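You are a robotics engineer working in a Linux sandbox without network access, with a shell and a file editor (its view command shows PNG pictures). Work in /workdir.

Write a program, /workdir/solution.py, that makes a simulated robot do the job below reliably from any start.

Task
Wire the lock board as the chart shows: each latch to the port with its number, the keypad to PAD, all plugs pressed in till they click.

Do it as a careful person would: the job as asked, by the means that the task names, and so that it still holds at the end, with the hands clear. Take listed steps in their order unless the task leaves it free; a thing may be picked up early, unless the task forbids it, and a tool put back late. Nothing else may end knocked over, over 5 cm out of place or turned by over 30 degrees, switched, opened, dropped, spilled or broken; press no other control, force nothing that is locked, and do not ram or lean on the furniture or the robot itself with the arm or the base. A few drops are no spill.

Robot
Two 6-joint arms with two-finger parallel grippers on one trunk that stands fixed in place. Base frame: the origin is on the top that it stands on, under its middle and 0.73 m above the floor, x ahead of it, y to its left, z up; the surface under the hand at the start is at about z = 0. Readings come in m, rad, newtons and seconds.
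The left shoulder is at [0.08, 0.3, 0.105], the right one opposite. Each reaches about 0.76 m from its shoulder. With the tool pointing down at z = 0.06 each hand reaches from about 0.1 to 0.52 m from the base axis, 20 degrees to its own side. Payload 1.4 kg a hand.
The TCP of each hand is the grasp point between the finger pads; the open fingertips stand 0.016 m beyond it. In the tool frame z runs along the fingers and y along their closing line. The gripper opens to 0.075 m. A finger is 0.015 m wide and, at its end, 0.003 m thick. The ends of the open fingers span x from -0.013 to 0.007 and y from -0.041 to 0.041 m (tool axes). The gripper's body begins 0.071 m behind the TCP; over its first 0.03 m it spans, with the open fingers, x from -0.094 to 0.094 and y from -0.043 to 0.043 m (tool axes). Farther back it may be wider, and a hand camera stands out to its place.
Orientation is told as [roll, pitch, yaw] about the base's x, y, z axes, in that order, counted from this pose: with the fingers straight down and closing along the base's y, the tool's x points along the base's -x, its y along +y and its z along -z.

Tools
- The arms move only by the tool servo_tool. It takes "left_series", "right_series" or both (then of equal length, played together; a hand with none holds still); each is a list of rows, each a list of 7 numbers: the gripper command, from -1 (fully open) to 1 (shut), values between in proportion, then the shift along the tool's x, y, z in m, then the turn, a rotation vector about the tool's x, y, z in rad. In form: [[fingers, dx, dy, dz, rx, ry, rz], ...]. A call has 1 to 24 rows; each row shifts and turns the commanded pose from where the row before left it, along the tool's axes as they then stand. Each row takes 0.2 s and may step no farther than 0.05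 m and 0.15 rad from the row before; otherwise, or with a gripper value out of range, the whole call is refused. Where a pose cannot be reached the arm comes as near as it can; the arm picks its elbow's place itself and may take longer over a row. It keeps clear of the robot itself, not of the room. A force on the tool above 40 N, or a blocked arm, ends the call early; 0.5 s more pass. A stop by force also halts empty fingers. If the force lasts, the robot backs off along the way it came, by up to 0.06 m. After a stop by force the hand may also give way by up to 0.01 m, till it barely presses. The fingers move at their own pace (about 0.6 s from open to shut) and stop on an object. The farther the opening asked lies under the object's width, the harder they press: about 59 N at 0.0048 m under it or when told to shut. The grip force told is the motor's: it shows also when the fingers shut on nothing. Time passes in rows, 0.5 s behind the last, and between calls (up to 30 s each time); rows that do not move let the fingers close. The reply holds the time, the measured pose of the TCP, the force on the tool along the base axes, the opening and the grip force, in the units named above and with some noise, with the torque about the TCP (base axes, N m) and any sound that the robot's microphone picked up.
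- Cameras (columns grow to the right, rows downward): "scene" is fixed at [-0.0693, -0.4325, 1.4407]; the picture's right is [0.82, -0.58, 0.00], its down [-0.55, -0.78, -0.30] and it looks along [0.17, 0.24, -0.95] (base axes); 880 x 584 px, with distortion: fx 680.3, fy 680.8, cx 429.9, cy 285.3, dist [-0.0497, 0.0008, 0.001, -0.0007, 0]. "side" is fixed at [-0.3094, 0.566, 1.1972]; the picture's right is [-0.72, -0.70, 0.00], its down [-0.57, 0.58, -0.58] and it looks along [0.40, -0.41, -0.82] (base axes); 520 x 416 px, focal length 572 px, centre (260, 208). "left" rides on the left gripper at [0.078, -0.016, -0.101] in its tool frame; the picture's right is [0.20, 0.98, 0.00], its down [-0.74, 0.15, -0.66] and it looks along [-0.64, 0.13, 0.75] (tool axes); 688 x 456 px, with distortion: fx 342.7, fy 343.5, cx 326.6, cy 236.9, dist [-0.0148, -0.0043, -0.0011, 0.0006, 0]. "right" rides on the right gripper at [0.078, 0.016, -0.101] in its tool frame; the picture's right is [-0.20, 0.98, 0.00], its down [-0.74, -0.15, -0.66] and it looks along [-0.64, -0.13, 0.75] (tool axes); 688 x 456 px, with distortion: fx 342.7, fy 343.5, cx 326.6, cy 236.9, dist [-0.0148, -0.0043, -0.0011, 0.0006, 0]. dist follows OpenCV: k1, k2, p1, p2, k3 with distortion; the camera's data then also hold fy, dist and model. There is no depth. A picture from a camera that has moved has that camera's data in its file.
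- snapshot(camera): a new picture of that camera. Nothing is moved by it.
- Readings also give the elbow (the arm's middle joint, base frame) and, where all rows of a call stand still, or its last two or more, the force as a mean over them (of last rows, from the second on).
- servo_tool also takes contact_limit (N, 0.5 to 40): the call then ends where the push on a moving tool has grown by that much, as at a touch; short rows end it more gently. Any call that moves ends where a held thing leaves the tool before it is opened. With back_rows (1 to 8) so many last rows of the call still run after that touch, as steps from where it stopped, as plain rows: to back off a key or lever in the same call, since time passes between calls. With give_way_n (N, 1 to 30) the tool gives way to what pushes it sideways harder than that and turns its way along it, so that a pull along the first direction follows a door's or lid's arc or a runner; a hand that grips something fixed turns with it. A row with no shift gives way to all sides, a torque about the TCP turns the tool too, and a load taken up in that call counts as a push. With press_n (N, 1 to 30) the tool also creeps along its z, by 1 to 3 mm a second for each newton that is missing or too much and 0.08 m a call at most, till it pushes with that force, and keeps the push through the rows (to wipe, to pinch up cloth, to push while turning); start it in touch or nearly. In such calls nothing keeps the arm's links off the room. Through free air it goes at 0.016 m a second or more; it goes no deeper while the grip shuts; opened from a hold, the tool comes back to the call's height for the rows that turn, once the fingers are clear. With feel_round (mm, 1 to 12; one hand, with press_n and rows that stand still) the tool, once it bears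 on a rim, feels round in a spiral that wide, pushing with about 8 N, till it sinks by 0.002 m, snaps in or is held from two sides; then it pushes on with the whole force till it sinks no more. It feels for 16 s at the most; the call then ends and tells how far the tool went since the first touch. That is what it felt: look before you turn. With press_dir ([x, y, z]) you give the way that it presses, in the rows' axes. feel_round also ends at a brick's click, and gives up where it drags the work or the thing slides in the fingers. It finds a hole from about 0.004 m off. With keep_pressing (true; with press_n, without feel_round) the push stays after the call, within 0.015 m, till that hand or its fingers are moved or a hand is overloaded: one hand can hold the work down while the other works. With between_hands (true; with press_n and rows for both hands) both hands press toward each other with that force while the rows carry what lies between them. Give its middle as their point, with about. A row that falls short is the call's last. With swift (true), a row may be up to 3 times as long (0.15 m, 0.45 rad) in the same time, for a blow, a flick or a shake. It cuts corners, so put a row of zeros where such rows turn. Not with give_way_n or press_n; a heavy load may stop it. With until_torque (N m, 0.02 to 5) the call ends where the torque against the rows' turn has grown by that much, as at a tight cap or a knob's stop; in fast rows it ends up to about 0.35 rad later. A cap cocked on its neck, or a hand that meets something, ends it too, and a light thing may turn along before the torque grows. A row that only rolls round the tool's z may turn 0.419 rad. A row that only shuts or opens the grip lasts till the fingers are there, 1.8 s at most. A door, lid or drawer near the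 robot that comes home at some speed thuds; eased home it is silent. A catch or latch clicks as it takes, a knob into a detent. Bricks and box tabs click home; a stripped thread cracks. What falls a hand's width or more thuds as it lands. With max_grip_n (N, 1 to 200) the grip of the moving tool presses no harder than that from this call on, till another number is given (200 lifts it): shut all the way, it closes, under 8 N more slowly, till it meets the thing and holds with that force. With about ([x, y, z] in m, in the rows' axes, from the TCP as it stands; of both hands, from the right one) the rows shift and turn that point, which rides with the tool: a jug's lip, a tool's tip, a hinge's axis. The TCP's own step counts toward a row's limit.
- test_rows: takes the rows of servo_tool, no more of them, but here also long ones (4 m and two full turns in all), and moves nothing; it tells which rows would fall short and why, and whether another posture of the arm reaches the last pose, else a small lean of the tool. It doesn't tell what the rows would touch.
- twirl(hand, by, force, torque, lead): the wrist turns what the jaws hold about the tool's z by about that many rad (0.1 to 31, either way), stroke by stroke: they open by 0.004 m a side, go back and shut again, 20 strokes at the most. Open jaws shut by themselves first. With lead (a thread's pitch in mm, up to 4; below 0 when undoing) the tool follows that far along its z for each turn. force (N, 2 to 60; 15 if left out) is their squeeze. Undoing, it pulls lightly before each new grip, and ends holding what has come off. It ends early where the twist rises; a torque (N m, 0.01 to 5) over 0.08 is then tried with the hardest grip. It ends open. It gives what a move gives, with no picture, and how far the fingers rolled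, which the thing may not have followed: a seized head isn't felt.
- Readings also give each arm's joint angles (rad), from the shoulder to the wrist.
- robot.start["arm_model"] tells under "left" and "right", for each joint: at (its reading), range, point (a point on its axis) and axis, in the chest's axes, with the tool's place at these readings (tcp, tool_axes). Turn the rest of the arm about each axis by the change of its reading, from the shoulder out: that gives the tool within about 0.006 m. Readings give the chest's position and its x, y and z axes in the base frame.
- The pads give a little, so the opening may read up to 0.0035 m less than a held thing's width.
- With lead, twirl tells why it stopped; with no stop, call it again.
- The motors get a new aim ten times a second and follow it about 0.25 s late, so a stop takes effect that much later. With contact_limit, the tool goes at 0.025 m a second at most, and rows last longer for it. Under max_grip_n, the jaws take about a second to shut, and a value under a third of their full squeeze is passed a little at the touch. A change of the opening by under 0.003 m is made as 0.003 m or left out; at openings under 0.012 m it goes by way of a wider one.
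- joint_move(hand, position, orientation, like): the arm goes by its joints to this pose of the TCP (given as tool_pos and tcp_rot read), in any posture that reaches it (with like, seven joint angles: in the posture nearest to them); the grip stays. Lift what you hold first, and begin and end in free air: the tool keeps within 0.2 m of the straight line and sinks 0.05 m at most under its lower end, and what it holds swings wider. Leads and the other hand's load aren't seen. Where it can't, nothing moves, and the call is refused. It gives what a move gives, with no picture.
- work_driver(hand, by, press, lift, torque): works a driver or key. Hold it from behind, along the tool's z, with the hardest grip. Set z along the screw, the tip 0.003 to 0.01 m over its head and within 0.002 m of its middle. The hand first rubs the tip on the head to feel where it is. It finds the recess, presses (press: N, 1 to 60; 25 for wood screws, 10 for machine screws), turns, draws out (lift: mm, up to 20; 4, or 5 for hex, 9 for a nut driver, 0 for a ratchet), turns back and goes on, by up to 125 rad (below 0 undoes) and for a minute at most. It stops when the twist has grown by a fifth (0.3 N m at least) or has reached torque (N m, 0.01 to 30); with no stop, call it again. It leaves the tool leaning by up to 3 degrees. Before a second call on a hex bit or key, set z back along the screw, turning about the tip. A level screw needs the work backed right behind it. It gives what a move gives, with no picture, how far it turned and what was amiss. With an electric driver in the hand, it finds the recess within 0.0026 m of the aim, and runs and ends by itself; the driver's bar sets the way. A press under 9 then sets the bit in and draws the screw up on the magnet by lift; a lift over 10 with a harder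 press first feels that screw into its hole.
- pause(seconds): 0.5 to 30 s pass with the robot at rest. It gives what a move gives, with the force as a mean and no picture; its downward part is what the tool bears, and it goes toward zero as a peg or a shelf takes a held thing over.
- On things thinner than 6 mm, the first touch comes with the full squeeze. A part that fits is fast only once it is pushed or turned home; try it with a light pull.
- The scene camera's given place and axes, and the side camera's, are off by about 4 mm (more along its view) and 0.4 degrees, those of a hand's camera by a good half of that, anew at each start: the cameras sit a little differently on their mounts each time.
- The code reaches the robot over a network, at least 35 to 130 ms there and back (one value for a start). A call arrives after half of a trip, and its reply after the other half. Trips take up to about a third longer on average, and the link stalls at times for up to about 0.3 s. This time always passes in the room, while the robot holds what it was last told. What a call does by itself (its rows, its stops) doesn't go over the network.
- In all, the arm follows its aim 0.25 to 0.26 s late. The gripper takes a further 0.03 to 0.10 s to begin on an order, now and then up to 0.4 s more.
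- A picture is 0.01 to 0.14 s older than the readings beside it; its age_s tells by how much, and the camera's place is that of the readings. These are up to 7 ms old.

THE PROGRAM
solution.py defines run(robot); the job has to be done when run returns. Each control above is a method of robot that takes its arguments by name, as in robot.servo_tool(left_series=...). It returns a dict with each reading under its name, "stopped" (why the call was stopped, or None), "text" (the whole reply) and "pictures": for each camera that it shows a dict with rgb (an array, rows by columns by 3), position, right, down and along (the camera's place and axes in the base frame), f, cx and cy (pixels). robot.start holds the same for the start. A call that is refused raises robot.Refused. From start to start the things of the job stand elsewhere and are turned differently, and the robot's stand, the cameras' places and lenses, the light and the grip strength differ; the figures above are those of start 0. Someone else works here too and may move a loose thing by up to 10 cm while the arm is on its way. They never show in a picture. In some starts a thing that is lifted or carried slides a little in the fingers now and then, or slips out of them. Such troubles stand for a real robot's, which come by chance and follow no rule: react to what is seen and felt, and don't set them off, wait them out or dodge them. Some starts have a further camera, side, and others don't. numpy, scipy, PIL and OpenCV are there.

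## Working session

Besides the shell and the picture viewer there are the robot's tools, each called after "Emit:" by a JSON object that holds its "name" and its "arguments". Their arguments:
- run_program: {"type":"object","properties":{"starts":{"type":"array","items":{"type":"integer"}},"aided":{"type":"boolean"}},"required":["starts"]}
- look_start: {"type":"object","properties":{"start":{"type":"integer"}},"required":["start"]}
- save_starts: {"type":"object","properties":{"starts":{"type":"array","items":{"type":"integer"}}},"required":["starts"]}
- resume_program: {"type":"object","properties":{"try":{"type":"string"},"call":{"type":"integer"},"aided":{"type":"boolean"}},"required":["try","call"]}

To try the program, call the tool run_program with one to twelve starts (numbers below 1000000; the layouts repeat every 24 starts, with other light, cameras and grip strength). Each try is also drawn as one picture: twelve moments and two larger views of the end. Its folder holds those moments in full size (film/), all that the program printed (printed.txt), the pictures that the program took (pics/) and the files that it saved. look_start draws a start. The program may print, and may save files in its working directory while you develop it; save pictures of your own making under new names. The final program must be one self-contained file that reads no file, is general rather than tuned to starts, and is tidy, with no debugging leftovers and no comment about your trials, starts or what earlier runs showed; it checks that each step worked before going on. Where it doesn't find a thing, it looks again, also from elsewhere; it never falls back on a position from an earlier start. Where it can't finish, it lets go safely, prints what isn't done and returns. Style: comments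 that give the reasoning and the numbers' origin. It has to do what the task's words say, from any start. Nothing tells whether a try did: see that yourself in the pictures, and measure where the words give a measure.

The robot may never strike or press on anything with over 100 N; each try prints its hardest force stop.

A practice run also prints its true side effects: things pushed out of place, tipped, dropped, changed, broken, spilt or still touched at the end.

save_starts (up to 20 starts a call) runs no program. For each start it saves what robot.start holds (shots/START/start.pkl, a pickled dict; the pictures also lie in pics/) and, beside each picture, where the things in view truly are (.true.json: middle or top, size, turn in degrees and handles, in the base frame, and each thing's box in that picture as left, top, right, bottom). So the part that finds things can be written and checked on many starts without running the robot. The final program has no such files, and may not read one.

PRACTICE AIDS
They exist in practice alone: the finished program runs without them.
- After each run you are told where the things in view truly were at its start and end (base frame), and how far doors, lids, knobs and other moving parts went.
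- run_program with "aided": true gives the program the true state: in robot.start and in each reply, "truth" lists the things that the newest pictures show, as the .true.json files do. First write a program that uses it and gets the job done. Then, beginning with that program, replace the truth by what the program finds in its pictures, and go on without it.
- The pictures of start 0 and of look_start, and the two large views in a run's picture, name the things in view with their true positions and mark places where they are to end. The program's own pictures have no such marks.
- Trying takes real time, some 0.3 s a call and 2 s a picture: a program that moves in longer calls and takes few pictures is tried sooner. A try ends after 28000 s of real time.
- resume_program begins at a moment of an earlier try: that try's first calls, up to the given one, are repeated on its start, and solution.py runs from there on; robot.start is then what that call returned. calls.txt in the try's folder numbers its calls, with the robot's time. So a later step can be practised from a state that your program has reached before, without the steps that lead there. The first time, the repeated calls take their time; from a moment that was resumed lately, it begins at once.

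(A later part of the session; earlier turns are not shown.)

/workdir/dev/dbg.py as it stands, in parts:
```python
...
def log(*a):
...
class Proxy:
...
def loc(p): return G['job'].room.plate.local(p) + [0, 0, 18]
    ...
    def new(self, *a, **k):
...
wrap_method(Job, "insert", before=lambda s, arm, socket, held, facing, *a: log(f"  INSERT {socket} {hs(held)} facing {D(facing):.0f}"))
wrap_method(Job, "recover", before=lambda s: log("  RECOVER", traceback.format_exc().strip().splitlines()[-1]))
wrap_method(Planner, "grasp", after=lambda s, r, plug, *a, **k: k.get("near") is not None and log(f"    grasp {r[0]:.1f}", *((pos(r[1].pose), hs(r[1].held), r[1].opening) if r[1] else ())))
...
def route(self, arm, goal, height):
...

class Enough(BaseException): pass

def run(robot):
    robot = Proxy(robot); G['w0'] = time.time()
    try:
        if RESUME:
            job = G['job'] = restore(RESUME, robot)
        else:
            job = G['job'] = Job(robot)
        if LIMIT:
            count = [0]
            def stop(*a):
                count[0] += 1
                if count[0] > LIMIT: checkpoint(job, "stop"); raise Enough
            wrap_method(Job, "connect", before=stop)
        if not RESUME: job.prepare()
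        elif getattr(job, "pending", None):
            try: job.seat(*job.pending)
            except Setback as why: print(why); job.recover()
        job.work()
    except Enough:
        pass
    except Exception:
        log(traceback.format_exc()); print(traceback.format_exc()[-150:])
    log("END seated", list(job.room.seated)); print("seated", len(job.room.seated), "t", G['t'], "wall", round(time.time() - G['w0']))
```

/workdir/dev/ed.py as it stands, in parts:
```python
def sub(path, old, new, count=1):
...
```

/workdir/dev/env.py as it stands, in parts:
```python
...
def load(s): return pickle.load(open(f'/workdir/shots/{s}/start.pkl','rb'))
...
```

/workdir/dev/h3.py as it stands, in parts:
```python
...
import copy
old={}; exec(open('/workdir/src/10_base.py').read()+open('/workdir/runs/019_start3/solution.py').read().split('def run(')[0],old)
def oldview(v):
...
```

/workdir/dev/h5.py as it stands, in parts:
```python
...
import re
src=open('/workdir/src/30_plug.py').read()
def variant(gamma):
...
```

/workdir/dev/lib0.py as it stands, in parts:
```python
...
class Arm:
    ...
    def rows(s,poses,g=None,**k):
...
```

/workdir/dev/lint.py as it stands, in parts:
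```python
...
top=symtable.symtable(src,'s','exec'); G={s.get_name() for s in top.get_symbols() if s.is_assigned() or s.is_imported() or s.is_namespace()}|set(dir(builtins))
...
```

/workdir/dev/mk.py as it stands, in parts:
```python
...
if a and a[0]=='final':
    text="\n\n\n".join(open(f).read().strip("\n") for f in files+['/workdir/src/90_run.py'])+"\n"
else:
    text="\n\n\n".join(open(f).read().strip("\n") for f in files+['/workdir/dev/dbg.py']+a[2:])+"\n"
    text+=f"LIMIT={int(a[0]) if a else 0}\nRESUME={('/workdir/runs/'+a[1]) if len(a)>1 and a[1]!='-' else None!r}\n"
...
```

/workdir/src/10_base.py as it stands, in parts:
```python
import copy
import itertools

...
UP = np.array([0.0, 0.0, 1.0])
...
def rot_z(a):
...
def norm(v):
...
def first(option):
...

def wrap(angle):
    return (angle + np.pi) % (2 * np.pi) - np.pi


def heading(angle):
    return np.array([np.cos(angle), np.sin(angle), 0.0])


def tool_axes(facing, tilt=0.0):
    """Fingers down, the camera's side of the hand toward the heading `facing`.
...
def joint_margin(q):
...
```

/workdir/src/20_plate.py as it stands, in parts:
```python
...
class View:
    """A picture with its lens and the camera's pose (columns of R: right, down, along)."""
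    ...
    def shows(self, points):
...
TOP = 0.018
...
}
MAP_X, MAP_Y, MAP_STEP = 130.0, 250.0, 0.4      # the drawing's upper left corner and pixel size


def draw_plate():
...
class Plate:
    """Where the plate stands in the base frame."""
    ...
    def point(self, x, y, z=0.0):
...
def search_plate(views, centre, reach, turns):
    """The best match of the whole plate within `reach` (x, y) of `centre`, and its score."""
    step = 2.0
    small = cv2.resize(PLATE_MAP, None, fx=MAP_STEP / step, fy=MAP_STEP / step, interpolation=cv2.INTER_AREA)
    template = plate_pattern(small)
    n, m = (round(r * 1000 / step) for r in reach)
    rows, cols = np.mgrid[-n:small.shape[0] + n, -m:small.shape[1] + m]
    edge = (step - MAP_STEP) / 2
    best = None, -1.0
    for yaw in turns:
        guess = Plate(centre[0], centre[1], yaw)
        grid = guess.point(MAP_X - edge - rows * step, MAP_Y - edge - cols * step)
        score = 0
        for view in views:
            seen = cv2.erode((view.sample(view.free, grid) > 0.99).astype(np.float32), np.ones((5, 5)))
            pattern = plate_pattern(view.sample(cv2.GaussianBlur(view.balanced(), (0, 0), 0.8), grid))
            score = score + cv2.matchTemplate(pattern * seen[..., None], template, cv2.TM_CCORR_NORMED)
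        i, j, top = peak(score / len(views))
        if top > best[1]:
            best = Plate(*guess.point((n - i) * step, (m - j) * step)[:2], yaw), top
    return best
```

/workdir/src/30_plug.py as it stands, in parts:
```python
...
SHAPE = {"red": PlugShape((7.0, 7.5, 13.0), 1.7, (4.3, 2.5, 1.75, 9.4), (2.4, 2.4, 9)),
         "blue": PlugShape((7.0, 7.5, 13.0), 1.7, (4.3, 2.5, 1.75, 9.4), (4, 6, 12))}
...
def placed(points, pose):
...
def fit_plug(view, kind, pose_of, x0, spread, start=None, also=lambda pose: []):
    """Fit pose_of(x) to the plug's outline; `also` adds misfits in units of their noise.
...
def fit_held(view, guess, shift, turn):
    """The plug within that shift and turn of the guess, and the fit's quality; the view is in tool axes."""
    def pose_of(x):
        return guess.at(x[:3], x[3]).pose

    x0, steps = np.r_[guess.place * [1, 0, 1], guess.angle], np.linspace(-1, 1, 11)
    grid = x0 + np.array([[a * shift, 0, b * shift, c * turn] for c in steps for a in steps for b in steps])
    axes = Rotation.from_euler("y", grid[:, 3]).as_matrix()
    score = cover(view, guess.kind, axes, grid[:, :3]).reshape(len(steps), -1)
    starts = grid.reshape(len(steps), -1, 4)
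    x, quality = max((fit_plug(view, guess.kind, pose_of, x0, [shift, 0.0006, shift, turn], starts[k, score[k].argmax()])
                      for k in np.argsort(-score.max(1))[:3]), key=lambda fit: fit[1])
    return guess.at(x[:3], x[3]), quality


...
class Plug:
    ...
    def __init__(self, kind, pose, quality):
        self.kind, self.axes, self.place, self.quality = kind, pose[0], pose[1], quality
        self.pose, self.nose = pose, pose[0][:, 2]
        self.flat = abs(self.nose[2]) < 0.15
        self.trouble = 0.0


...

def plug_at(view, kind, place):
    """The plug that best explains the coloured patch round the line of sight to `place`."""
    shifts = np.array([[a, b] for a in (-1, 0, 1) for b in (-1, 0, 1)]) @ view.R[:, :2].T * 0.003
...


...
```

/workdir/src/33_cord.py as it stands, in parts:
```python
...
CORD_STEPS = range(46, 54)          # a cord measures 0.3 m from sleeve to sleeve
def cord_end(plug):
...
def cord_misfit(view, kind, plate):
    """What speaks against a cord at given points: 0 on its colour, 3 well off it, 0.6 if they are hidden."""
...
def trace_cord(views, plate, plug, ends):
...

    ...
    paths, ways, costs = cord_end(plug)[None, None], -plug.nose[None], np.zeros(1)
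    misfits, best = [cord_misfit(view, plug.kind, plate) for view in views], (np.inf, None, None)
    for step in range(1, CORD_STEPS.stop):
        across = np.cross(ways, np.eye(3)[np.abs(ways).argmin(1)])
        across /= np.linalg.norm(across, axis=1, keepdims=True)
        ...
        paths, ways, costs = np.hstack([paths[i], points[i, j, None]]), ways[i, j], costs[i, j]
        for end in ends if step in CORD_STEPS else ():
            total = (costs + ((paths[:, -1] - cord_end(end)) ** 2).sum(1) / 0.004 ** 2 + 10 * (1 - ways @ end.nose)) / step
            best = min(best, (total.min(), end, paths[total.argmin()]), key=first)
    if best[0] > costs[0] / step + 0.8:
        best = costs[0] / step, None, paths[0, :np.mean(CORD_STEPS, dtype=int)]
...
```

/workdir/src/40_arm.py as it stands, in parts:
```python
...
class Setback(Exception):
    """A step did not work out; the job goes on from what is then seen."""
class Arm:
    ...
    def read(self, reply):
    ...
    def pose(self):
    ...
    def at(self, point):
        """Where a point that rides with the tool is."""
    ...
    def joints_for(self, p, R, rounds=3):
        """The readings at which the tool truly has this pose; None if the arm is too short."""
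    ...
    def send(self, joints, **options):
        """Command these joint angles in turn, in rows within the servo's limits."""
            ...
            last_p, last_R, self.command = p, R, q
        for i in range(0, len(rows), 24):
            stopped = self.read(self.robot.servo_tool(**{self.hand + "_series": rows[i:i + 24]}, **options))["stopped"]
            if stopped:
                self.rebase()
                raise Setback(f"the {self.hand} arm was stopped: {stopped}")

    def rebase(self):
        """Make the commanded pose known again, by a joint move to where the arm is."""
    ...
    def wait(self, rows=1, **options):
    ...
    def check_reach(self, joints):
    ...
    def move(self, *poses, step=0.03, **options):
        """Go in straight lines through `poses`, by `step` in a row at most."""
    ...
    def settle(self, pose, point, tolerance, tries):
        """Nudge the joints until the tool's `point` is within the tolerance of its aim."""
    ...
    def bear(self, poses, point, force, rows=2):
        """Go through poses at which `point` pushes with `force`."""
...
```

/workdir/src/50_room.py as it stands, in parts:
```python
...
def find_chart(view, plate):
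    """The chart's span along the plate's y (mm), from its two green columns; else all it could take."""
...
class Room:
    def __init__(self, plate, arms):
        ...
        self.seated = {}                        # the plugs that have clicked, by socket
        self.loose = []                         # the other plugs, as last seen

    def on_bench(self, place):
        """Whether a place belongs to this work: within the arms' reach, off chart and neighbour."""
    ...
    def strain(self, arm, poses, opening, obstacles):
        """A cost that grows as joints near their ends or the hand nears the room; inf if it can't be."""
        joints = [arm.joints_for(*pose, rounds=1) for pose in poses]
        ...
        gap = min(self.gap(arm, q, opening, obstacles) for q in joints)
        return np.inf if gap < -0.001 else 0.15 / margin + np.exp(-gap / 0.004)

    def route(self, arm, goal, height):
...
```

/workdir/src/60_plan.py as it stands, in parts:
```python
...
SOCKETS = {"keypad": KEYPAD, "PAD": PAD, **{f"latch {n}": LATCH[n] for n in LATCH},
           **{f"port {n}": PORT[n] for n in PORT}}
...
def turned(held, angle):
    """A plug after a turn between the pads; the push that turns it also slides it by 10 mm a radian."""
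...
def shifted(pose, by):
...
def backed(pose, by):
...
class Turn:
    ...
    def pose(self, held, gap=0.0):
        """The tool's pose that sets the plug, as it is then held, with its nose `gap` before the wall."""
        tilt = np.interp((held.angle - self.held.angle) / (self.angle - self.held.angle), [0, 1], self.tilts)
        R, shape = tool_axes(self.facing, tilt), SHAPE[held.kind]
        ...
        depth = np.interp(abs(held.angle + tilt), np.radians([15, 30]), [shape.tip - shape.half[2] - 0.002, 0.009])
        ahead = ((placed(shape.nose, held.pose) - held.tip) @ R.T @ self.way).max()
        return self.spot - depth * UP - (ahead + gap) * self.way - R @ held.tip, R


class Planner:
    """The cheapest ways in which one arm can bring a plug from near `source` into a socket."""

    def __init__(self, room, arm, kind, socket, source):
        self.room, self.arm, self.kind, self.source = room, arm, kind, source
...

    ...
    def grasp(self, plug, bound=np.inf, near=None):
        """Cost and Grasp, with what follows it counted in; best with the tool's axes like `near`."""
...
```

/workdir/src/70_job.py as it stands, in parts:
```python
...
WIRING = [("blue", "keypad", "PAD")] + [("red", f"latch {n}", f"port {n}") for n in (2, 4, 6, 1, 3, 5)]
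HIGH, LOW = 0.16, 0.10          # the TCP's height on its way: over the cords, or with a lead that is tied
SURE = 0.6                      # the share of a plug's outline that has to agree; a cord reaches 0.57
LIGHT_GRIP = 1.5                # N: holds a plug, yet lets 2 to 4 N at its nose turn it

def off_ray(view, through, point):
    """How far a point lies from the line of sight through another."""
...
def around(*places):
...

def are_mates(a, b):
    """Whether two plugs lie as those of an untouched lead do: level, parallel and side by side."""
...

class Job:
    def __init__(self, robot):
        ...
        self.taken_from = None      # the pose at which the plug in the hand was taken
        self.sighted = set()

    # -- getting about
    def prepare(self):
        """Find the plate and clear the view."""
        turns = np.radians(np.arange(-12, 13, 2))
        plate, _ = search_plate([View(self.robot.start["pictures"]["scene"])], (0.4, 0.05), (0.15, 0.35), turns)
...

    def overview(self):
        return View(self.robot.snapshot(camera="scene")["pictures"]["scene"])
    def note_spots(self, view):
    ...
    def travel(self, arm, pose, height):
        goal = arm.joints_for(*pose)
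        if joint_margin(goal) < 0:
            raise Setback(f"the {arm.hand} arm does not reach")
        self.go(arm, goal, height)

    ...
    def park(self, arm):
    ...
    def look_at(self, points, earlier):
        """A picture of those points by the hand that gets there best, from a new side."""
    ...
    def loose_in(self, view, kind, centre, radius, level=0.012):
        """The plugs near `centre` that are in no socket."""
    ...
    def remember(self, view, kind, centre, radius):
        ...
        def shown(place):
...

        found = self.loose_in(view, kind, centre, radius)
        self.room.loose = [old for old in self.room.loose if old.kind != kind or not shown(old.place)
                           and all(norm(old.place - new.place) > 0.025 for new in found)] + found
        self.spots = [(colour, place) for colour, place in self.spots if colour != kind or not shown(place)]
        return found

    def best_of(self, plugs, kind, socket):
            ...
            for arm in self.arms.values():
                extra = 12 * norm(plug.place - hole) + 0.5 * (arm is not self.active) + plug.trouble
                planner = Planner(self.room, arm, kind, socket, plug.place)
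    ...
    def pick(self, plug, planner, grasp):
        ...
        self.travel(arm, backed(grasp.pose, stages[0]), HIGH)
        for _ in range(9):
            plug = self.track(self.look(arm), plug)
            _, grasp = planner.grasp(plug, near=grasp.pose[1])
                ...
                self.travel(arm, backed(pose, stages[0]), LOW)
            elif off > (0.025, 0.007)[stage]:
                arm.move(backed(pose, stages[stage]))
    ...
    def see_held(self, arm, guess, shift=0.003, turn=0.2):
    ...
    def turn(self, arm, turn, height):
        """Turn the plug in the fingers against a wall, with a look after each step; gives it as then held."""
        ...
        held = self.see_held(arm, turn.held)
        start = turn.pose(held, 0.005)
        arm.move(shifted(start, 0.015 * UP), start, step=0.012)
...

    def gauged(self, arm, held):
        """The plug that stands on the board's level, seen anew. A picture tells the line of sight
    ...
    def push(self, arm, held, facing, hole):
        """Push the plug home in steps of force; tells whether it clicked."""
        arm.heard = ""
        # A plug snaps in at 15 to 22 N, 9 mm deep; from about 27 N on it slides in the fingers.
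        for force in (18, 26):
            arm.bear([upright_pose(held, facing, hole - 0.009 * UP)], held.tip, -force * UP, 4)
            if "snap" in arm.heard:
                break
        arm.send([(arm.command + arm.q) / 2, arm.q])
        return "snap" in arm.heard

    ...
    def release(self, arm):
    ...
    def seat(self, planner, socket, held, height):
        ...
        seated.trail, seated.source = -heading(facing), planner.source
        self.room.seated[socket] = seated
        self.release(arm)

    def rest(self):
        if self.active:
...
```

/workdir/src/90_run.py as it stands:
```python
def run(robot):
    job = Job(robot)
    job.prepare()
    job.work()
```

```bash
cd /workdir/dev; cat > e.py <<'EOF'
from ed import *
P='src/30_plug.py'; J='src/70_job.py'; A='src/40_arm.py'; R='src/50_room.py'; L='src/60_plan.py'; C='src/33_cord.py'
sub(P,'''    x, quality = max((fit_plug(view, guess.kind, pose_of, x0, [shift, 0.0006, shift, turn], starts[k, score[k].argmax()])
                      for k in np.argsort(-score.max(1))[:3]), key=lambda fit: fit[1])
''','''    x, quality = max((fit_plug(view, guess.kind, pose_of, x0, [shift, 0.0006, shift, turn], start[k])
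                      for start, k in zip(starts, score.argmax(1))), key=lambda fit: fit[1])
''')
sub(P,'''        self.trouble = 0.0
''','')
sub(P,'''def plug_at(view''','''def stands(view, plug):
    """Whether an upright plug is seen at its place, and not raised by the 6 mm that it lacks before its click."""
    def pose_of(x):
        return plug.axes @ rot_z(x[0]), plug.place + x[1] * UP

    x, quality = fit_plug(view, plug.kind, pose_of, np.zeros(2), [0.3, 0.012])
    return quality > 0.45 and x[1] < 0.0035 and view.shows(placed(SHAPE[plug.kind].body, plug.pose)).mean() > 0.7


def are_mates(a, b):
    """Whether two plugs lie as those of an untouched lead do: level, parallel, 48 mm side by side."""
    between = b.place - a.place
    return (a.flat and b.flat and a.nose @ b.nose > 0.97 and abs(norm(between) - 0.048) < 0.006
            and abs(between @ a.nose) < 0.007)


def plug_at(view''')
between(J,'def are_mates','class Job','')
sub(C,'''    misfits, best = [cord_misfit(view, plug.kind, plate) for view in views], (np.inf, None, None)
''','''    misfits, best = [cord_misfit(view, plug.kind, plate) for view in views], (np.inf, None, None)
    doubts = [0.6 * any(are_mates(end, other) for other in ends) for end in ends]
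''')
sub(C,'''        for end in ends if step in CORD_STEPS else ():
            total = (costs + ((paths[:, -1] - cord_end(end)) ** 2).sum(1) / 0.004 ** 2 + 10 * (1 - ways @ end.nose)) / step
            best = min(best, (total.min(), end, paths[total.argmin()]), key=first)
''','''        for end, doubt in zip(ends, doubts) if step in CORD_STEPS else ():
            total = costs + ((paths[:, -1] - cord_end(end)) ** 2).sum(1) / 0.004 ** 2 + 10 * (1 - ways @ end.nose)
            best = min(best, (total.min() / step + doubt, end, paths[total.argmin()]), key=first)
''')
sub(R,'''        self.loose = []                         # the other plugs, as last seen
''','''        self.loose = []                         # the other plugs, as last seen
        self.failed = []                        # tool poses at which the step in hand went wrong
''')
sub(R,'''        """A cost that grows as joints near their ends or the hand nears the room; inf if it can't be."""''',
'''        """A cost that grows near the joints' ends, the room and poses that failed; inf if it can't be."""''')
sub(R,'''        return np.inf if gap < -0.001 else 0.15 / margin + np.exp(-gap / 0.004)
''','''        alike = sum(np.exp(-(norm(p - poses[0][0]) / 0.05) ** 2 - 2 * (3 - np.trace(R.T @ poses[0][1])))
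                    for p, R in self.failed)
        return np.inf if gap < -0.001 else 0.15 / margin + np.exp(-gap / 0.004) + 3 * alike
''')
between(L,'''        tilt = np.interp((held.angle - self.held.angle)''','''        ahead = ((placed''','''        # The hand keeps its tilt for the first quarter of the turn, where the nose has the least leverage.
        tilt = np.interp((held.angle - self.held.angle) / (self.angle - self.held.angle), [0.25, 1], self.tilts)
        R, shape = tool_axes(self.facing, tilt), SHAPE[held.kind]
        nose = (placed(shape.nose, held.pose) - held.tip) @ R.T
        # The nose tends to creep up the 15 mm wall, so it starts 2.5 mm over its foot; at the end
        # only the nose may lie under the wall's top.
        depth = min(0.0125 + nose[:, 2].min(), shape.tip - shape.half[2]
                    + np.interp(abs(held.angle + tilt), np.radians([15, 35]), [-0.001, 0.004]))
''')
between(L,'''        ahead = ((placed''','''


class Planner''','''        return self.spot - depth * UP - ((nose @ self.way).max() + gap) * self.way - R @ held.tip, R

    def bears(self, tip):
        """Whether a nose with its tip there is at the wall, and low enough not to slip over it."""
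        return tip[2] < TOP - 0.0045 and -0.012 < (tip - self.spot) @ self.way < 0.004''')
sub(A,'''        for i in range(0, len(rows), 24):
            stopped = self.read(self.robot.servo_tool(**{self.hand + "_series": rows[i:i + 24]}, **options))["stopped"]
''','''        for i in range(0, len(rows), 24):
            try:
                reply = self.robot.servo_tool(**{self.hand + "_series": rows[i:i + 24]}, **options)
                stopped = self.read(reply)["stopped"]
            except self.robot.Refused as why:
                stopped = why
''')
sub(J,'''        goal = arm.joints_for(*pose)
        if joint_margin(goal) < 0:
            raise Setback(f"the {arm.hand} arm does not reach")
''','''        goal = arm.joints_for(*pose)
        arm.check_reach([goal])
''')
sub(J,''' + plug.trouble''','')
between(J,'''        turns = np.radians(np.arange(-12, 13, 2))''','''    def overview''','''        self.room = Room(find_plate(self.robot.start["pictures"])[0], self.arms)
        for arm in sorted(self.arms.values(), key=lambda arm: -self.room.route(arm, self.room.rest(arm), HIGH)[1]):
            self.park(arm)
        pictures = self.robot.snapshot(camera="scene")["pictures"]
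        self.room.plate, score = find_plate({**self.robot.start["pictures"], **pictures})
        if score < PLATE_MATCH:
            raise Setback("the lock board is not in sight")
        self.room.chart = find_chart(View(pictures["scene"]), self.room.plate)
        self.note_spots(View(pictures["scene"]))

''')
sub('src/20_plate.py','''            best = Plate(*guess.point((n - i) * step, (m - j) * step)[:2], yaw), top
    return best
''','''            best = Plate(*guess.point((n - i) * step, (m - j) * step)[:2], yaw), top
    return best


def find_plate(pictures):
    """The plate anywhere before the robot, and its score: from above, or else from the side."""
    best = None, -1.0
    for camera in ("scene", "side"):
        if camera in pictures and best[1] < PLATE_MATCH:
            found = search_plate([View(pictures[camera])], (0.4, 0.05), (0.15, 0.35), np.radians(np.arange(-12, 13, 2)))
            best = max(best, found, key=lambda match: match[1])
    return best
''')
sub('src/20_plate.py','''MAP_X, MAP_Y, MAP_STEP = 130.0, 250.0, 0.4      # the drawing's upper left corner and pixel size
''','''MAP_X, MAP_Y, MAP_STEP = 130.0, 250.0, 0.4      # the drawing's upper left corner and pixel size
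PLATE_MATCH = 0.3                               # the drawing's correlation with other things stays under this
''')
sub(J,'''        found = self.loose_in(view, kind, centre, radius)
        self.room.loose = [old for old in self.room.loose if old.kind != kind or not shown(old.place)
                           and all(norm(old.place - new.place) > 0.025 for new in found)] + found
        self.spots = [(colour, place) for colour, place in self.spots if colour != kind or not shown(place)]
        return found
''','''        def better(new):
            """A partly hidden plug may seem to stand on end; then an earlier, clearer fit counts."""
            same = [old for old in self.room.loose if old.kind == kind and off_ray(view, new.place, old.place) < 0.01]
            return new if new.flat else max([new, *same], key=lambda plug: plug.quality)

        found = [better(new) for new in self.loose_in(view, kind, centre, radius)]
        self.room.loose = [old for old in self.room.loose if old.kind != kind or not shown(old.place)
                           and all(norm(old.place - new.place) > 0.025 for new in found)] + found
        self.spots = [(colour, place) for colour, place in self.spots if colour != kind or not shown(place)]
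''')
sub(J,'''            elif off > (0.025, 0.007)[stage]:''','''            elif off > (0.025, grasp.opening / 2 - 0.0085)[stage]:''')
sub(J,"for _ in range(9):\n            plug = self.track","for _ in range(10):\n            plug = self.track")
between(J,'''        start = turn.pose(held, 0.005)''','''    def gauged''','''        force = 4.0
        for step in range(10):
            left = turn.sense * (held.angle - turn.angle)
            if left < np.radians(6) or force > 10:
                break
            if not turn.bears(arm.at(held.tip)):
                start = turn.pose(held, 0.005)
                clear = [shifted(arm.pose, 0.015 * UP - 0.003 * turn.way)] if step else []
                arm.move(*clear, shifted(start, 0.018 * UP), start, step=0.012)
                arm.settle(start, held.tip, 0.0015, 2)
                arm.wait(2, max_grip_n=LIGHT_GRIP)
            aim = turned(held, held.angle - turn.sense * min(left, np.radians(18)))
            arm.bear([turn.pose(held), turn.pose(aim)], held.tip, force * turn.way)
            held = self.see_held(arm, turned(held, (held.angle + aim.angle) / 2), 0.004, 0.35)
            # A step that falls short by a radian's 30 mm at the hand lacks 9 N, at the arm's 0.3 N/mm.
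            force += 7 * turn.sense * (held.angle - aim.angle) + 0.1
        if left > np.radians(20):
            self.room.failed.append(arm.pose)
        arm.wait(2, max_grip_n=200)
        clear = shifted(arm.pose, -0.003 * turn.way)
        arm.move(clear, shifted(clear, 0.03 * UP))
        return held

''')
sub(J,'''        arm.heard = ""
        # A plug snaps''','''        clicks = arm.heard.count("snap")
        # A plug snaps''')
sub(J,'''            if "snap" in arm.heard:
                break
        arm.send([(arm.command + arm.q) / 2, arm.q])
        return "snap" in arm.heard''','''            if arm.heard.count("snap") > clicks:
                break
        arm.send([(arm.command + arm.q) / 2, arm.q])
        return arm.heard.count("snap") > clicks''')
sub(J,'''        self.room.seated[socket] = seated
''','''        self.room.seated[socket], self.room.failed, self.taken_from = seated, [], None
''')
between(J,'''    def rest(self):''',None,'''    # -- the work as a whole

    def inspect(self):
        """Look at the seated plugs, and strike off those that three looks do not find home."""
        for arm in self.arms.values():
            arm.heard = ""
        unseen = list(self.room.seated)
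        while unseen:
            socket, earlier = unseen[0], []
            while socket in unseen and len(earlier) < 3:
                places = np.array([self.room.seated[other].place for other in unseen])
                near = np.linalg.norm(places - places[0], axis=1) < (0.01 if earlier else 0.17)
                view = self.look_at(around(*places[near]), earlier)
                if view is None:
                    raise Setback(f"no hand can look at {socket}")
                unseen = [other for other in unseen if not stands(view, self.room.seated[other])]
            if socket in unseen:
                print("The plug has come out of", socket)
                unseen.remove(socket)
                del self.room.seated[socket]

    def rest(self):
        if self.active:
            self.park(self.active)
        self.active = None

    def put_back(self):
        """Bring a plug that the hand still holds down to where it was taken."""
        arm, pose, self.taken_from = self.active, self.taken_from, None
        if pose and arm.opening > 0.005:
            arm.wait(max_grip_n=200)
            self.travel(arm, backed(pose, 0.055), LOW)
            arm.move(backed(pose, 0.02))

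    def attempt(self, step, *args):
        """Do a step. If anything goes wrong in it, free the hand, so that the work can go on."""
        try:
            step(*args)
        except Exception as why:
            print("Setback:", why)
            self.recover()

    def recover(self):
        if self.active:
            self.room.failed.append(self.active.pose)
            for step in (self.put_back, lambda: self.release(self.active)):
                with contextlib.suppress(Setback, self.robot.Refused):
                    step()

    def next_step(self):
        """Kind of lead, socket, and the socket of its other end if that is in; a begun lead goes first."""
        seated = self.room.seated
        for kind, a, b in sorted(WIRING, key=lambda lead: not any(end in seated for end in lead[1:])):
            # A lead that will not go in by one end is begun by the other.
            for socket, other in sorted(((a, b), (b, a)), key=lambda ends: self.tries[ends[0]] // 4):
                if socket not in seated:
                    return kind, socket, other if other in seated else None
        return None

    def work(self):
        """Wire lead after lead until a last look finds all plugs home, or a socket has had its tries."""
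        inspected = False
        while True:
            step = self.next_step()
            if any("pop" in arm.heard for arm in self.arms.values()) or not step and not inspected:
                self.attempt(self.inspect)
                inspected = True
            elif step and self.tries[step[1]] < TRIES:
                self.tries[step[1]] += 1
                self.attempt(self.connect, *step)
                inspected = False
            else:
                break
        self.attempt(self.rest)
''')
sub(J,'''        self.sighted = set()
''','''        self.sighted = set()        # the hands that have found themselves by the plate
        self.tries = dict.fromkeys(SOCKETS, 0)
''')
sub(J,'''LIGHT_GRIP = 1.5''','''TRIES = 12                      # for each socket
LIGHT_GRIP = 1.5''')
sub('src/10_base.py','import copy\n','import contextlib\nimport copy\n')
between('src/10_base.py','def wrap(','def heading','')
open('/workdir/src/90_run.py','w').write('''def run(robot):
    job = Job(robot)
    try:
        job.prepare()
    except Setback as why:
        print("Nothing is wired:", why)
        return
    job.work()
    missing = [socket for socket in SOCKETS if socket not in job.room.seated]
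    print("Not done: no plug is home in " + ", ".join(missing) if missing else "All plugs have clicked home.")
''')
sub('dev/dbg.py','''class Enough''','''_fp = find_plate
def find_plate(p):
    r = _fp(p); log(f"  plate score {r[1]:.2f}"); return r
_st = stands
def stands(view, plug):
    x, q = fit_plug(view, plug.kind, lambda x: (plug.axes @ rot_z(x[0]), plug.place + x[1] * UP), np.zeros(2), [0.3, 0.012])
    r = _st(view, plug); log(f"    stands {r} {loc(plug.place)} dz {x[1] * 1000:.1f} q{q:.2f}"); return r

class Enough''')
sub('dev/dbg.py','''log("  RECOVER", traceback.format_exc().strip().splitlines()[-1]))''','''log("  RECOVER", traceback.format_exc().strip().splitlines()[-1] if "Setback" in traceback.format_exc().strip().splitlines()[-1] else traceback.format_exc()))''')
sub('dev/dbg.py','''            try: job.seat(*job.pending)
            except Setback as why: print(why); job.recover()
''','''            job.attempt(job.seat, *job.pending)
''')
EOF
python3 e.py; cd ..; python3 dev/mk.py 0; python3 dev/lint.py; cd dev; cat > h2.py <<'EOF'
from env import *
for s in range(24):
    st=load(s); print(s, [round(float(search_plate([View(st['pictures'][c])],(0.4,0.05),(0.15,0.35),np.radians([0]))[1]),2) for c in ('scene','side') if c in st['pictures']], end='; ')
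EOF
python3 h2.py
```

```text
2113 lines
0 [0.48, 0.53]; 1 [0.39, 0.32]; 2 [0.52, 0.28]; 3 [0.43, 0.32]; 4 [0.48, 0.21]; 5 [0.33, 0.35]; 6 [0.46, 0.62]; 7 [0.56, 0.27]; 8 [0.52, 0.32]; 9 [0.44, 0.46]; 10 [0.39, 0.42]; 11 [0.49, 0.43]; 12 [0.51, 0.5]; 13 [0.46, 0.38]; 14 [0.39, 0.51]; 15 [0.39, 0.37]; 16 [0.51, 0.34]; 17 [0.64, 0.47]; 18 [0.36, 0.46]; 19 [0.29, 0.38]; 20 [0.4, 0.27]; 21 [0.55, 0.42]; 22 [0.45, 0.55]; 23 [0.35, 0.35]; 
```

```bash
cd /workdir/dev; cat > h2.py <<'EOF'
from env import *
for s in range(24):
    st=load(s); out=[]
    a=search_plate([View(st['pictures']['scene'])],(0.4,0.05),(0.15,0.35),np.radians([0]))[0]
    for c in ('scene','side'):
        if c in st['pictures']:
            p=dict(st['pictures'][c]); b=search_plate([View(p)],(0.4,0.05),(0.15,0.35),np.radians([0]))[0]
            p['rgb']=p['rgb'][::-1].copy()
            out.append((round(float(search_plate([View(p)],(0.4,0.05),(0.15,0.35),np.radians([-8,0,8]))[1]),2), round(norm(a.origin-b.origin)*1000)))
    print(s,out,end='; ')
EOF
python3 h2.py
```

```text
0 [(0.08, 0), (0.12, 12)]; 1 [(0.09, 0), (0.1, 3)]; 2 [(0.07, 0), (0.09, 11)]; 3 [(0.06, 0), (0.09, 16)]; 4 [(0.16, 0), (0.08, 8)]; 5 [(0.08, 0), (0.08, 11)]; 6 [(0.06, 0), (0.12, 5)]; 7 [(0.07, 0), (0.09, 5)]; 8 [(0.1, 0), (0.11, 8)]; 9 [(0.07, 0), (0.08, 9)]; 10 [(0.09, 0), (0.08, 9)]; 11 [(0.07, 0), (0.1, 17)]; 12 [(0.1, 0), (0.11, 5)]; 13 [(0.06, 0), (0.06, 3)]; 14 [(0.09, 0), (0.08, 8)]; 15 [(0.09, 0), (0.09, 8)]; 16 [(0.08, 0), (0.06, 14)]; 17 [(0.13, 0), (0.08, 8)]; 18 [(0.07, 0), (0.08, 6)]; 19 [(0.05, 0), (0.09, 9)]; 20 [(0.2, 0), (0.08, 8)]; 21 [(0.07, 0), (0.07, 10)]; 22 [(0.1, 0), (0.07, 7)]; 23 [(0.07, 0), (0.07, 17)]; 
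```

```bash
cd /workdir; sed -i 's/^PLATE_MATCH = 0.3  /PLATE_MATCH = 0.24 /' src/20_plate.py; python3 dev/mk.py 24
```

```text
2113 lines
```

Emit:
{"name": "run_program", "arguments": {"starts": [1,10]}}

```text
start 1: the program ran to its end; ended at 1719 s after 1105 calls; force stops 2, the hardest at 40 N; side effects: none; picture: runs/027_start1/film.png
truly, at the start (base frame, m): red lead middle [0.154, 0.64, 0.003]; red plug middle [0.174, 0.545, 0.007], turned 26.0 degrees; red plug middle [0.217, 0.567, 0.007], turned 26.0 degrees; red lead middle [0.118, -0.085, 0.003]; red plug middle [0.173, -0.017, 0.007], turned 157.0 degrees; red plug middle [0.129, 0.002, 0.007], turned 157.0 degrees; red lead middle [0.292, 0.674, 0.003]; red plug middle [0.276, 0.578, 0.007], turned 5.0 degrees; red plug middle [0.324, 0.582, 0.007], turned 5.0 degrees; red lead middle [0.322, -0.115, 0.003]; red plug middle [0.338, -0.019, 0.007], turned -175.0 degrees; red plug middle [0.29, -0.023, 0.007], turned -175.0 degrees; red lead middle [0.494, 0.614, 0.003]; red plug middle [0.461, 0.522, 0.007], turned -5.0 degrees; red plug middle [0.509, 0.518, 0.007], turned -5.0 degrees; red lead middle [0.419, -0.153, 0.003]
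truly, at the end (base frame, m): red lead middle [0.154, 0.64, 0.003]; red plug middle [0.174, 0.545, 0.007], turned 26.0 degrees; red plug middle [0.217, 0.567, 0.007], turned 26.0 degrees; red lead middle [0.459, 0.318, 0.019]; red plug middle [0.347, 0.338, 0.011], turned -66.0 degrees; red plug middle [0.451, 0.227, 0.032], turned -35.0 degrees; red lead middle [0.292, 0.674, 0.003]; red plug middle [0.276, 0.578, 0.007], turned 5.0 degrees; red plug middle [0.324, 0.582, 0.007], turned 5.0 degrees; red lead middle [0.421, 0.197, 0.054]; red plug middle [0.47, 0.106, 0.032], turned -165.0 degrees; red plug middle [0.408, 0.283, 0.031], turned -150.0 degrees; red lead middle [0.494, 0.614, 0.003]; red plug middle [0.461, 0.522, 0.007], turned -5.0 degrees; red plug middle [0.509, 0.518, 0.007], turned -5.0 degrees; red lead middle [0.37, 0.081, 0.03]
Setback: the right arm was stopped: stopped in row 1 (right hand): the force on the tool passed its limit at 40 N (the readings are from after the stop); the commanded pose is now the measured one
Setback: the lead's free end can't be reached
Setback: the left arm was stopped: stopped in row 2 (left hand): the held thing left the tool; the commanded pose is now the measured one
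Setback: the left arm was stopped: stopped in row 8 (left hand): the force on the tool passed its limit at 40 N (the readings are from after the stop); the commanded pose is now the measured one
The plug has come out of latch 4
The plug has come out of port 4
Setback: the plug does not click into port 4
Setback: the plug does not click into port 4
Setback: the left arm was stopped: stopped in row 4 (left hand): the held thing left the tool; the commanded pose is now the measured one
Setback: the plug does not click into port 4
Setback: the plug does not click into port 4
Setback: the plug does not click into port 4
Setback: the plug does not click into port 4
Setback: the plug does not click into port 4
Setback: the plug does not click into port 4
Setback: the plug sits badly in the fingers
seated 5 t 1719.1 wall 3857

start 10: the program ran to its end; ended at 1024 s after 629 calls; force stops 0; side effects: none; picture: runs/027_start10/film.png
truly, at the start (base frame, m): red lead middle [0.227, 0.368, 0.003]; red plug middle [0.215, 0.272, 0.007], turned 7.0 degrees; red plug middle [0.263, 0.278, 0.007], turned 7.0 degrees; red lead middle [0.235, -0.446, 0.005]; red plug middle [0.264, -0.354, 0.007], turned 178.0 degrees; red plug middle [0.217, -0.35, 0.007], turned 176.0 degrees; red lead middle [0.338, 0.372, 0.003]; red plug middle [0.309, 0.279, 0.007], turned -4.0 degrees; red plug middle [0.357, 0.276, 0.007], turned -4.0 degrees; red lead middle [0.317, -0.42, 0.003]; red plug middle [0.358, -0.332, 0.007], turned 169.0 degrees; red plug middle [0.31, -0.323, 0.007], turned 169.0 degrees; red lead middle [0.494, 0.317, 0.003]; red plug middle [0.458, 0.228, 0.007], turned -8.0 degrees; red plug middle [0.505, 0.221, 0.007], turned -8.0 degrees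; red lead middle [0.484, -0.438, 0.003]
truly, at the end (base frame, m): red lead middle [0.227, 0.368, 0.003]; red plug middle [0.215, 0.272, 0.007], turned 7.0 degrees; red plug middle [0.263, 0.278, 0.007], turned 7.0 degrees; red lead middle [0.27, -0.177, 0.018]; red plug middle [0.259, -0.265, 0.012], turned -2.0 degrees; red plug middle [0.278, -0.275, 0.009], turned 3.0 degrees; red lead middle [0.338, 0.372, 0.003]; red plug middle [0.309, 0.279, 0.007], turned -4.0 degrees; red plug middle [0.357, 0.276, 0.007], turned -4.0 degrees; red lead middle [0.449, -0.152, 0.086]; red plug middle [0.39, -0.195, 0.031], turned -136.0 degrees; red plug middle [0.45, -0.074, 0.035], turned -105.0 degrees; red lead middle [0.454, -0.071, 0.05]; red plug middle [0.366, -0.073, 0.031], turned -105.0 degrees; red plug middle [0.526, 0.02, 0.009], turned -123.0 degrees; red lead middle [0.452, -0.097, 0.044]
Setback: the plug keeps moving
Setback: the plug keeps moving
Setback: the plug keeps moving
Setback: the plug keeps moving
Setback: the plug keeps moving
Setback: the right arm does not reach
Setback: the plug can't be taken as it lies
Setback: the plug is no longer where it was
Setback: the right arm was stopped: stopped in row 3 (right hand): the held thing left the tool; the commanded pose is now the measured one
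Setback: the plug can't be taken as it lies
Setback: the plug can't be taken as it lies
Setback: the lead's free end is not in sight
Setback: the lead's free end can't be reached
Setback: the lead's free end is not in sight
Setback: the plug can't be taken as it lies
seated 7 t 1024.2 wall 1613
```

```bash
cd /workdir; cat dev/lg.sh; W=150 dev/lg.sh 027_start1 | grep "CONNECT\|RECOVER\|!!\|FETCH\|INSERT\|best of" | cut -c1-150 | head -90
```

```text
#!/bin/bash
# lg.sh RUN [grep-args]
sed 's/ w *[0-9]*\]/]/; s/  */ /g; s/ guess ([^)]*)//; s/ mid \[[^]]*\]//; s/ rot \[[^]]*\]//' /workdir/runs/$1*/log.txt | cut -c1-${W:-170}
[ 3 5.9] === CONNECT blue keypad None
[ 7 15.8] best of 2: 10.6 b[-287.3 -394.1 5.9] hd177 tl90 y0.0 q0.91 right [-281.8 -394.3 15.3] f177 t15 r-1
[ 13 24.7] !! servo_tool heard None stopped stopped in row 1 (right hand): the force on the tool passed its limit at 40 N (the readings are from after
[ 14 25.5] RECOVER <run_path>.Setback: the right arm was stopped: stopped in row 1 (right hand): the force on the tool passed its limit at 40 N (the r
[ 16 28.2] === CONNECT blue keypad None
[ 16 28.2] best of 2: 12.2 b[-289.8 -441.8 7.5] hd177 tl90 y0.0 q0.93 right [-284.4 -442.2 17. ] f177 t15 r1
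[ 41 56.0] INSERT keypad (x-6.6 y0.6 z9.4 a30) facing 270
[ 70 99.8] !! servo_tool heard snap stopped None
[ 73 103.5] === CONNECT blue PAD keypad
[ 77 108.2] best of 1: inf
[ 77 108.2] FETCH b[-112.6 -226.2 9.2] hd-129 tl89 y0.0 q0.86
[ 77 108.2] RECOVER <run_path>.Setback: the lead's free end can't be reached
[ 78 114.1] === CONNECT blue PAD keypad
[ 85 131.4] best of 1: 10.4 b[-115.7 -227.1 9.2] hd-113 tl89 y0.0 q0.83 left [-112.8 -220.4 18.2] f67 t-14 r0
[ 111 161.9] INSERT PAD (x4.4 y0.2 z7.8 a5) facing 90
[ 118 172.0] !! servo_tool heard snap stopped None
[ 121 175.6] === CONNECT red latch 2 None
[ 125 182.7] best of 6: 10.2 r[ -70.3 -274.2 7.4] hd95 tl90 y0.0 q0.91 left [ -70.2 -276.2 18.1] f95 t-5 r1
[ 146 215.1] INSERT latch 2 (x-1.6 y0.0 z16.3 a28) facing 105
[ 161 236.7] !! servo_tool heard snap stopped None
[ 164 240.4] === CONNECT red port 2 latch 2
[ 168 248.1] best of 1: 10.4 r[-102.2 -252.7 8.1] hd-177 tl90 y0.0 q0.94 left [ -98.3 -252.3 18.3] f-177 t5 r-1
[ 193 281.0] INSERT port 2 (x-10.3 y-0.3 z13.6 a23) facing 120
[ 200 291.9] !! servo_tool heard snap stopped None
[ 203 295.7] === CONNECT red latch 4 None
[ 203 295.7] best of 4: 9.4 r[-233.3 -274.9 8.3] hd67 tl90 y0.0 q0.95 left [-234.8 -278.5 18.5] f67 t5 r0
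[ 224 329.1] INSERT latch 4 (x-4.8 y-0.6 z12.8 a24) facing 90
[ 231 338.6] !! servo_tool heard snap stopped None
[ 234 342.3] === CONNECT red port 4 latch 4
[ 239 351.7] best of 1: 10.4 r[-183.8 -244.4 8.2] hd-172 tl90 y0.0 q0.92 left [-178.4 -243.4 17.6] f-172 t15 r-1
[ 263 385.0] !! servo_tool heard None stopped stopped in row 2 (left hand): the held thing left the tool; the commanded pose is now the measured one
[ 264 385.8] RECOVER <run_path>.Setback: the left arm was stopped: stopped in row 2 (left hand): the held thing left the tool; the commanded pose is n
[ 266 388.9] === CONNECT red port 4 latch 4
[ 273 404.8] best of 1: 7.8 r[ -31. -111.5 13.8] hd79 tl62 y0.0 q0.93 left [ -32. -117. 23.7] f-102 t-7 r1
[ 294 430.9] INSERT port 4 (x3.9 y-0.1 z5.9 a-0) facing 60
[ 302 447.7] !! servo_tool heard snap stopped None
[ 305 451.4] === CONNECT red latch 6 None
[ 305 451.4] best of 2: 12.4 r[ 52.7 -320.8 8. ] hd79 tl90 y0.0 q0.93 right [ 51.9 -327.6 16.4] f91 t25 r6
[ 306 459.1] !! servo_tool heard pop, thud stopped stopped in row 8 (left hand): the force on the tool passed its limit at 40 N (the readings are from
[ 307 459.9] RECOVER <run_path>.Setback: the left arm was stopped: stopped in row 8 (left hand): the force on the tool passed its limit at 40 N (the r
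[ 326 489.3] === CONNECT red latch 4 None
[ 326 489.3] best of 2: 12.9 r[ 7.3 -310.7 7.1] hd78 tl90 y0.0 q0.93 left [ 3.6 -311.8 20.4] f78 t-5 r14
[ 348 518.4] INSERT latch 4 (x-8.7 y-0.5 z16.8 a24) facing 120
[ 355 528.4] !! servo_tool heard snap stopped None
[ 358 532.1] === CONNECT red port 4 latch 4
[ 362 539.5] best of 1: 10.3 r[ 64.9 -290.8 8. ] hd-16 tl90 y0.0 q0.95 left [ 56.5 -288.5 15.6] f164 t-25 r1
[ 395 579.6] INSERT port 4 (x7.1 y0.1 z13.8 a4) facing 75
[ 451 671.4] RECOVER <run_path>.Setback: the plug does not click into port 4
[ 456 679.5] === CONNECT red port 4 latch 4
[ 460 686.6] best of 1: 9.2 r[ 41.9 -275.8 12.8] hd-58 tl62 y0.0 q0.96 left [ 38.3 -270.1 21.8] f123 t-17 r-1
[ 484 715.4] INSERT port 4 (x2.0 y0.3 z5.8 a9) facing 150
[ 539 800.2] RECOVER <run_path>.Setback: the plug does not click into port 4
[ 544 807.2] === CONNECT red port 4 latch 4
[ 548 814.0] best of 1: 12.6 r[ 11.8 -278.8 8. ] hd54 tl90 y0.0 q0.93 left [ 5.7 -282.1 19.9] f54 t15 r14
[ 567 843.0] !! servo_tool heard None stopped stopped in row 4 (left hand): the held thing left the tool; the commanded pose is now the measured one
[ 568 843.8] !! joint_move heard None stopped stopped (left hand): the held thing left the tool; the commanded pose is now the measured one
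[ 568 843.8] RECOVER <run_path>.Setback: the left arm was stopped: stopped in row 4 (left hand): the held thing left the tool; the commanded pose is n
[ 570 846.4] === CONNECT red port 4 latch 4
[ 574 854.2] best of 1: 12.6 r[ -6. -253.1 8.5] hd75 tl90 y0.0 q0.91 left [ -9.1 -256.3 18.5] f75 t5 r12
[ 597 885.2] INSERT port 4 (x-9.0 y-0.4 z16.3 a24) facing 210
[ 652 973.7] RECOVER <run_path>.Setback: the plug does not click into port 4
[ 657 983.4] === CONNECT red port 4 latch 4
[ 663 994.6] best of 1: 12.9 r[ -21. -275.7 9.2] hd46 tl90 y1.0 q0.95 left [ -25.3 -279.1 18.6] f33 t14 r-3
[ 687 1029.7] INSERT port 4 (x-5.8 y0.1 z17.1 a22) facing 225
[ 742 1118.3] RECOVER <run_path>.Setback: the plug does not click into port 4
[ 748 1129.9] === CONNECT red port 4 latch 4
[ 752 1136.4] best of 1: 9.7 r[ -35.3 -282.9 7.2] hd29 tl89 y0.0 q0.83 left [ -41.4 -286.4 15. ] f29 t44 r-0
[ 761 1151.2] INSERT port 4 (x6.4 y0.1 z20.2 a45) facing 120
[ 816 1238.7] RECOVER <run_path>.Setback: the plug does not click into port 4
[ 821 1248.1] === CONNECT red port 4 latch 4
[ 825 1254.5] best of 1: 6.7 r[ -43.7 -276.8 14.4] hd16 tl58 y0.1 q0.95 left [ -49.1 -278.1 22.3] f18 t43 r3
[ 834 1268.4] INSERT port 4 (x5.7 y-1.5 z19.5 a20) facing 180
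[ 892 1361.7] RECOVER <run_path>.Setback: the plug does not click into port 4
[ 898 1372.5] === CONNECT red port 4 latch 4
[ 902 1383.1] best of 1: 10.4 r[ -42.5 -274.5 9.3] hd25 tl89 y0.0 q0.84 left [ -48.9 -277.7 17.1] f25 t34 r-2
[ 912 1402.1] INSERT port 4 (x5.3 y-0.1 z22.6 a38) facing 90
[ 967 1490.2] RECOVER <run_path>.Setback: the plug does not click into port 4
[ 972 1498.8] === CONNECT red port 4 latch 4
[ 976 1505.1] best of 1: 7.3 r[ -50.5 -263.8 13.6] hd12 tl60 y0.0 q0.95 left [ -56.3 -265.1 21.2] f12 t45 r-1
[ 999 1534.1] INSERT port 4 (x-9.3 y-0.6 z23.0 a2) facing 270
[1055 1624.8] RECOVER <run_path>.Setback: the plug does not click into port 4
[1061 1638.8] === CONNECT red port 4 latch 4
[1069 1656.5] best of 1: 12.7 r[ -35.4 -232.7 8.2] hd-106 tl90 y0.0 q0.81 left [ -34.3 -228.9 18.4] f-106 t5 r-0
[1094 1696.8] INSERT port 4 (x-11.1 y0.0 z23.8 a6 n) facing 60
[1098 1702.3] RECOVER <run_path>.Setback: the plug sits badly in the fingers
[ 3 5.5] === CONNECT blue keypad None
[ 8 17.6] best of 2: inf
[ 15 32.2] best of 2: 11.1 b[-291.6 -433.4 13.7] hd81 tl77 y0.8 q0.85 right [-297.8 -436.1 22.2] f90 t-1 r36
[ 39 67.9] INSERT keypad (x-1.1 y0.4 z11.2 a23) facing 270
[ 46 77.3] !! servo_tool heard snap stopped None
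```

View /workdir/runs/027_start1/film.png

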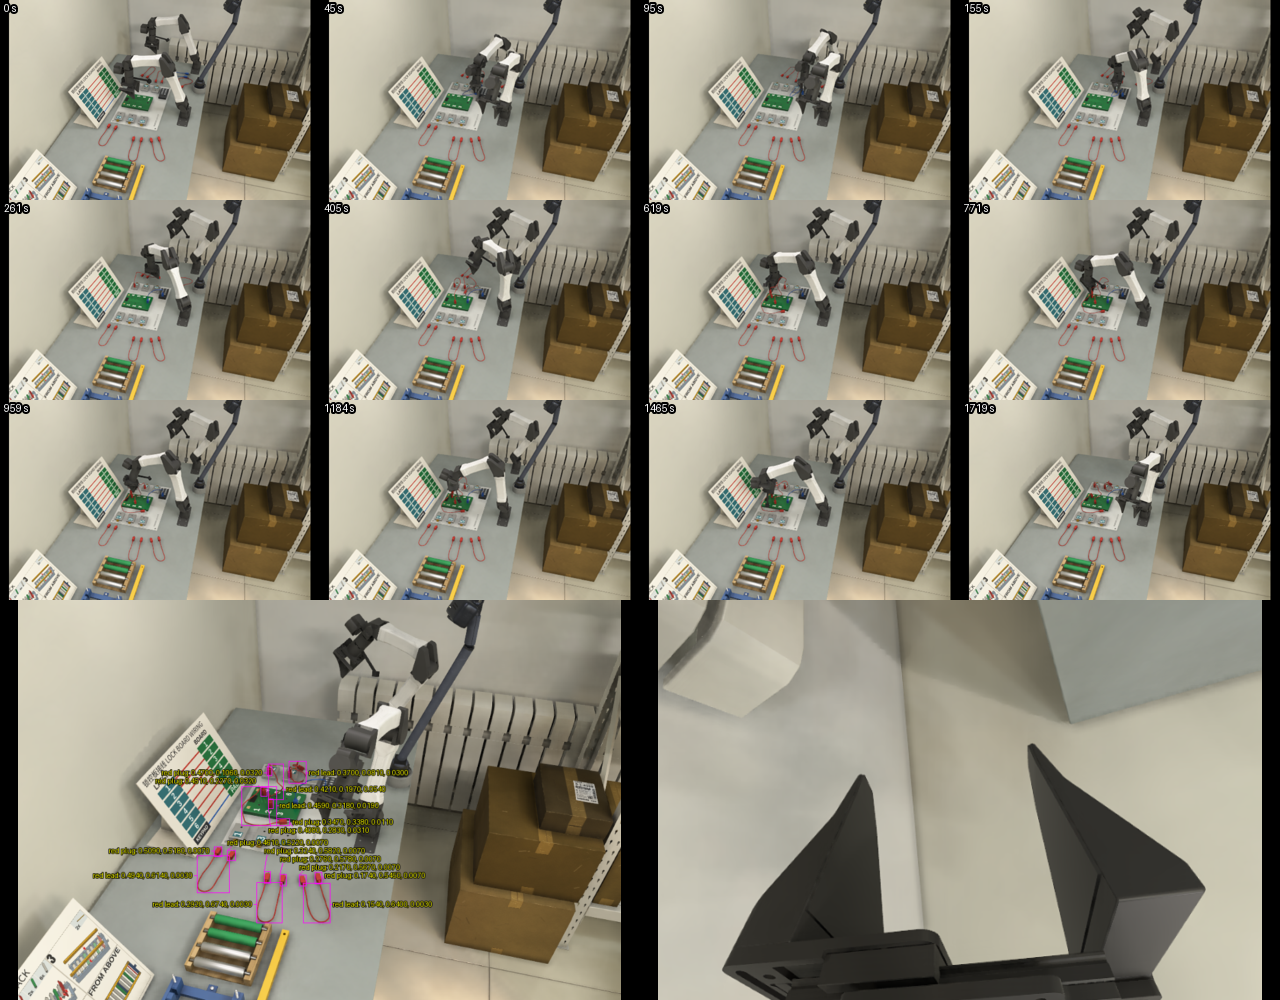

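```bash
cd /workdir; W=175 dev/lg.sh 027_start1/ | head -112 | grep -v "cp$"
```

```text
sed: can't read /workdir/runs/027_start1/*/log.txt: No such file or directory
```

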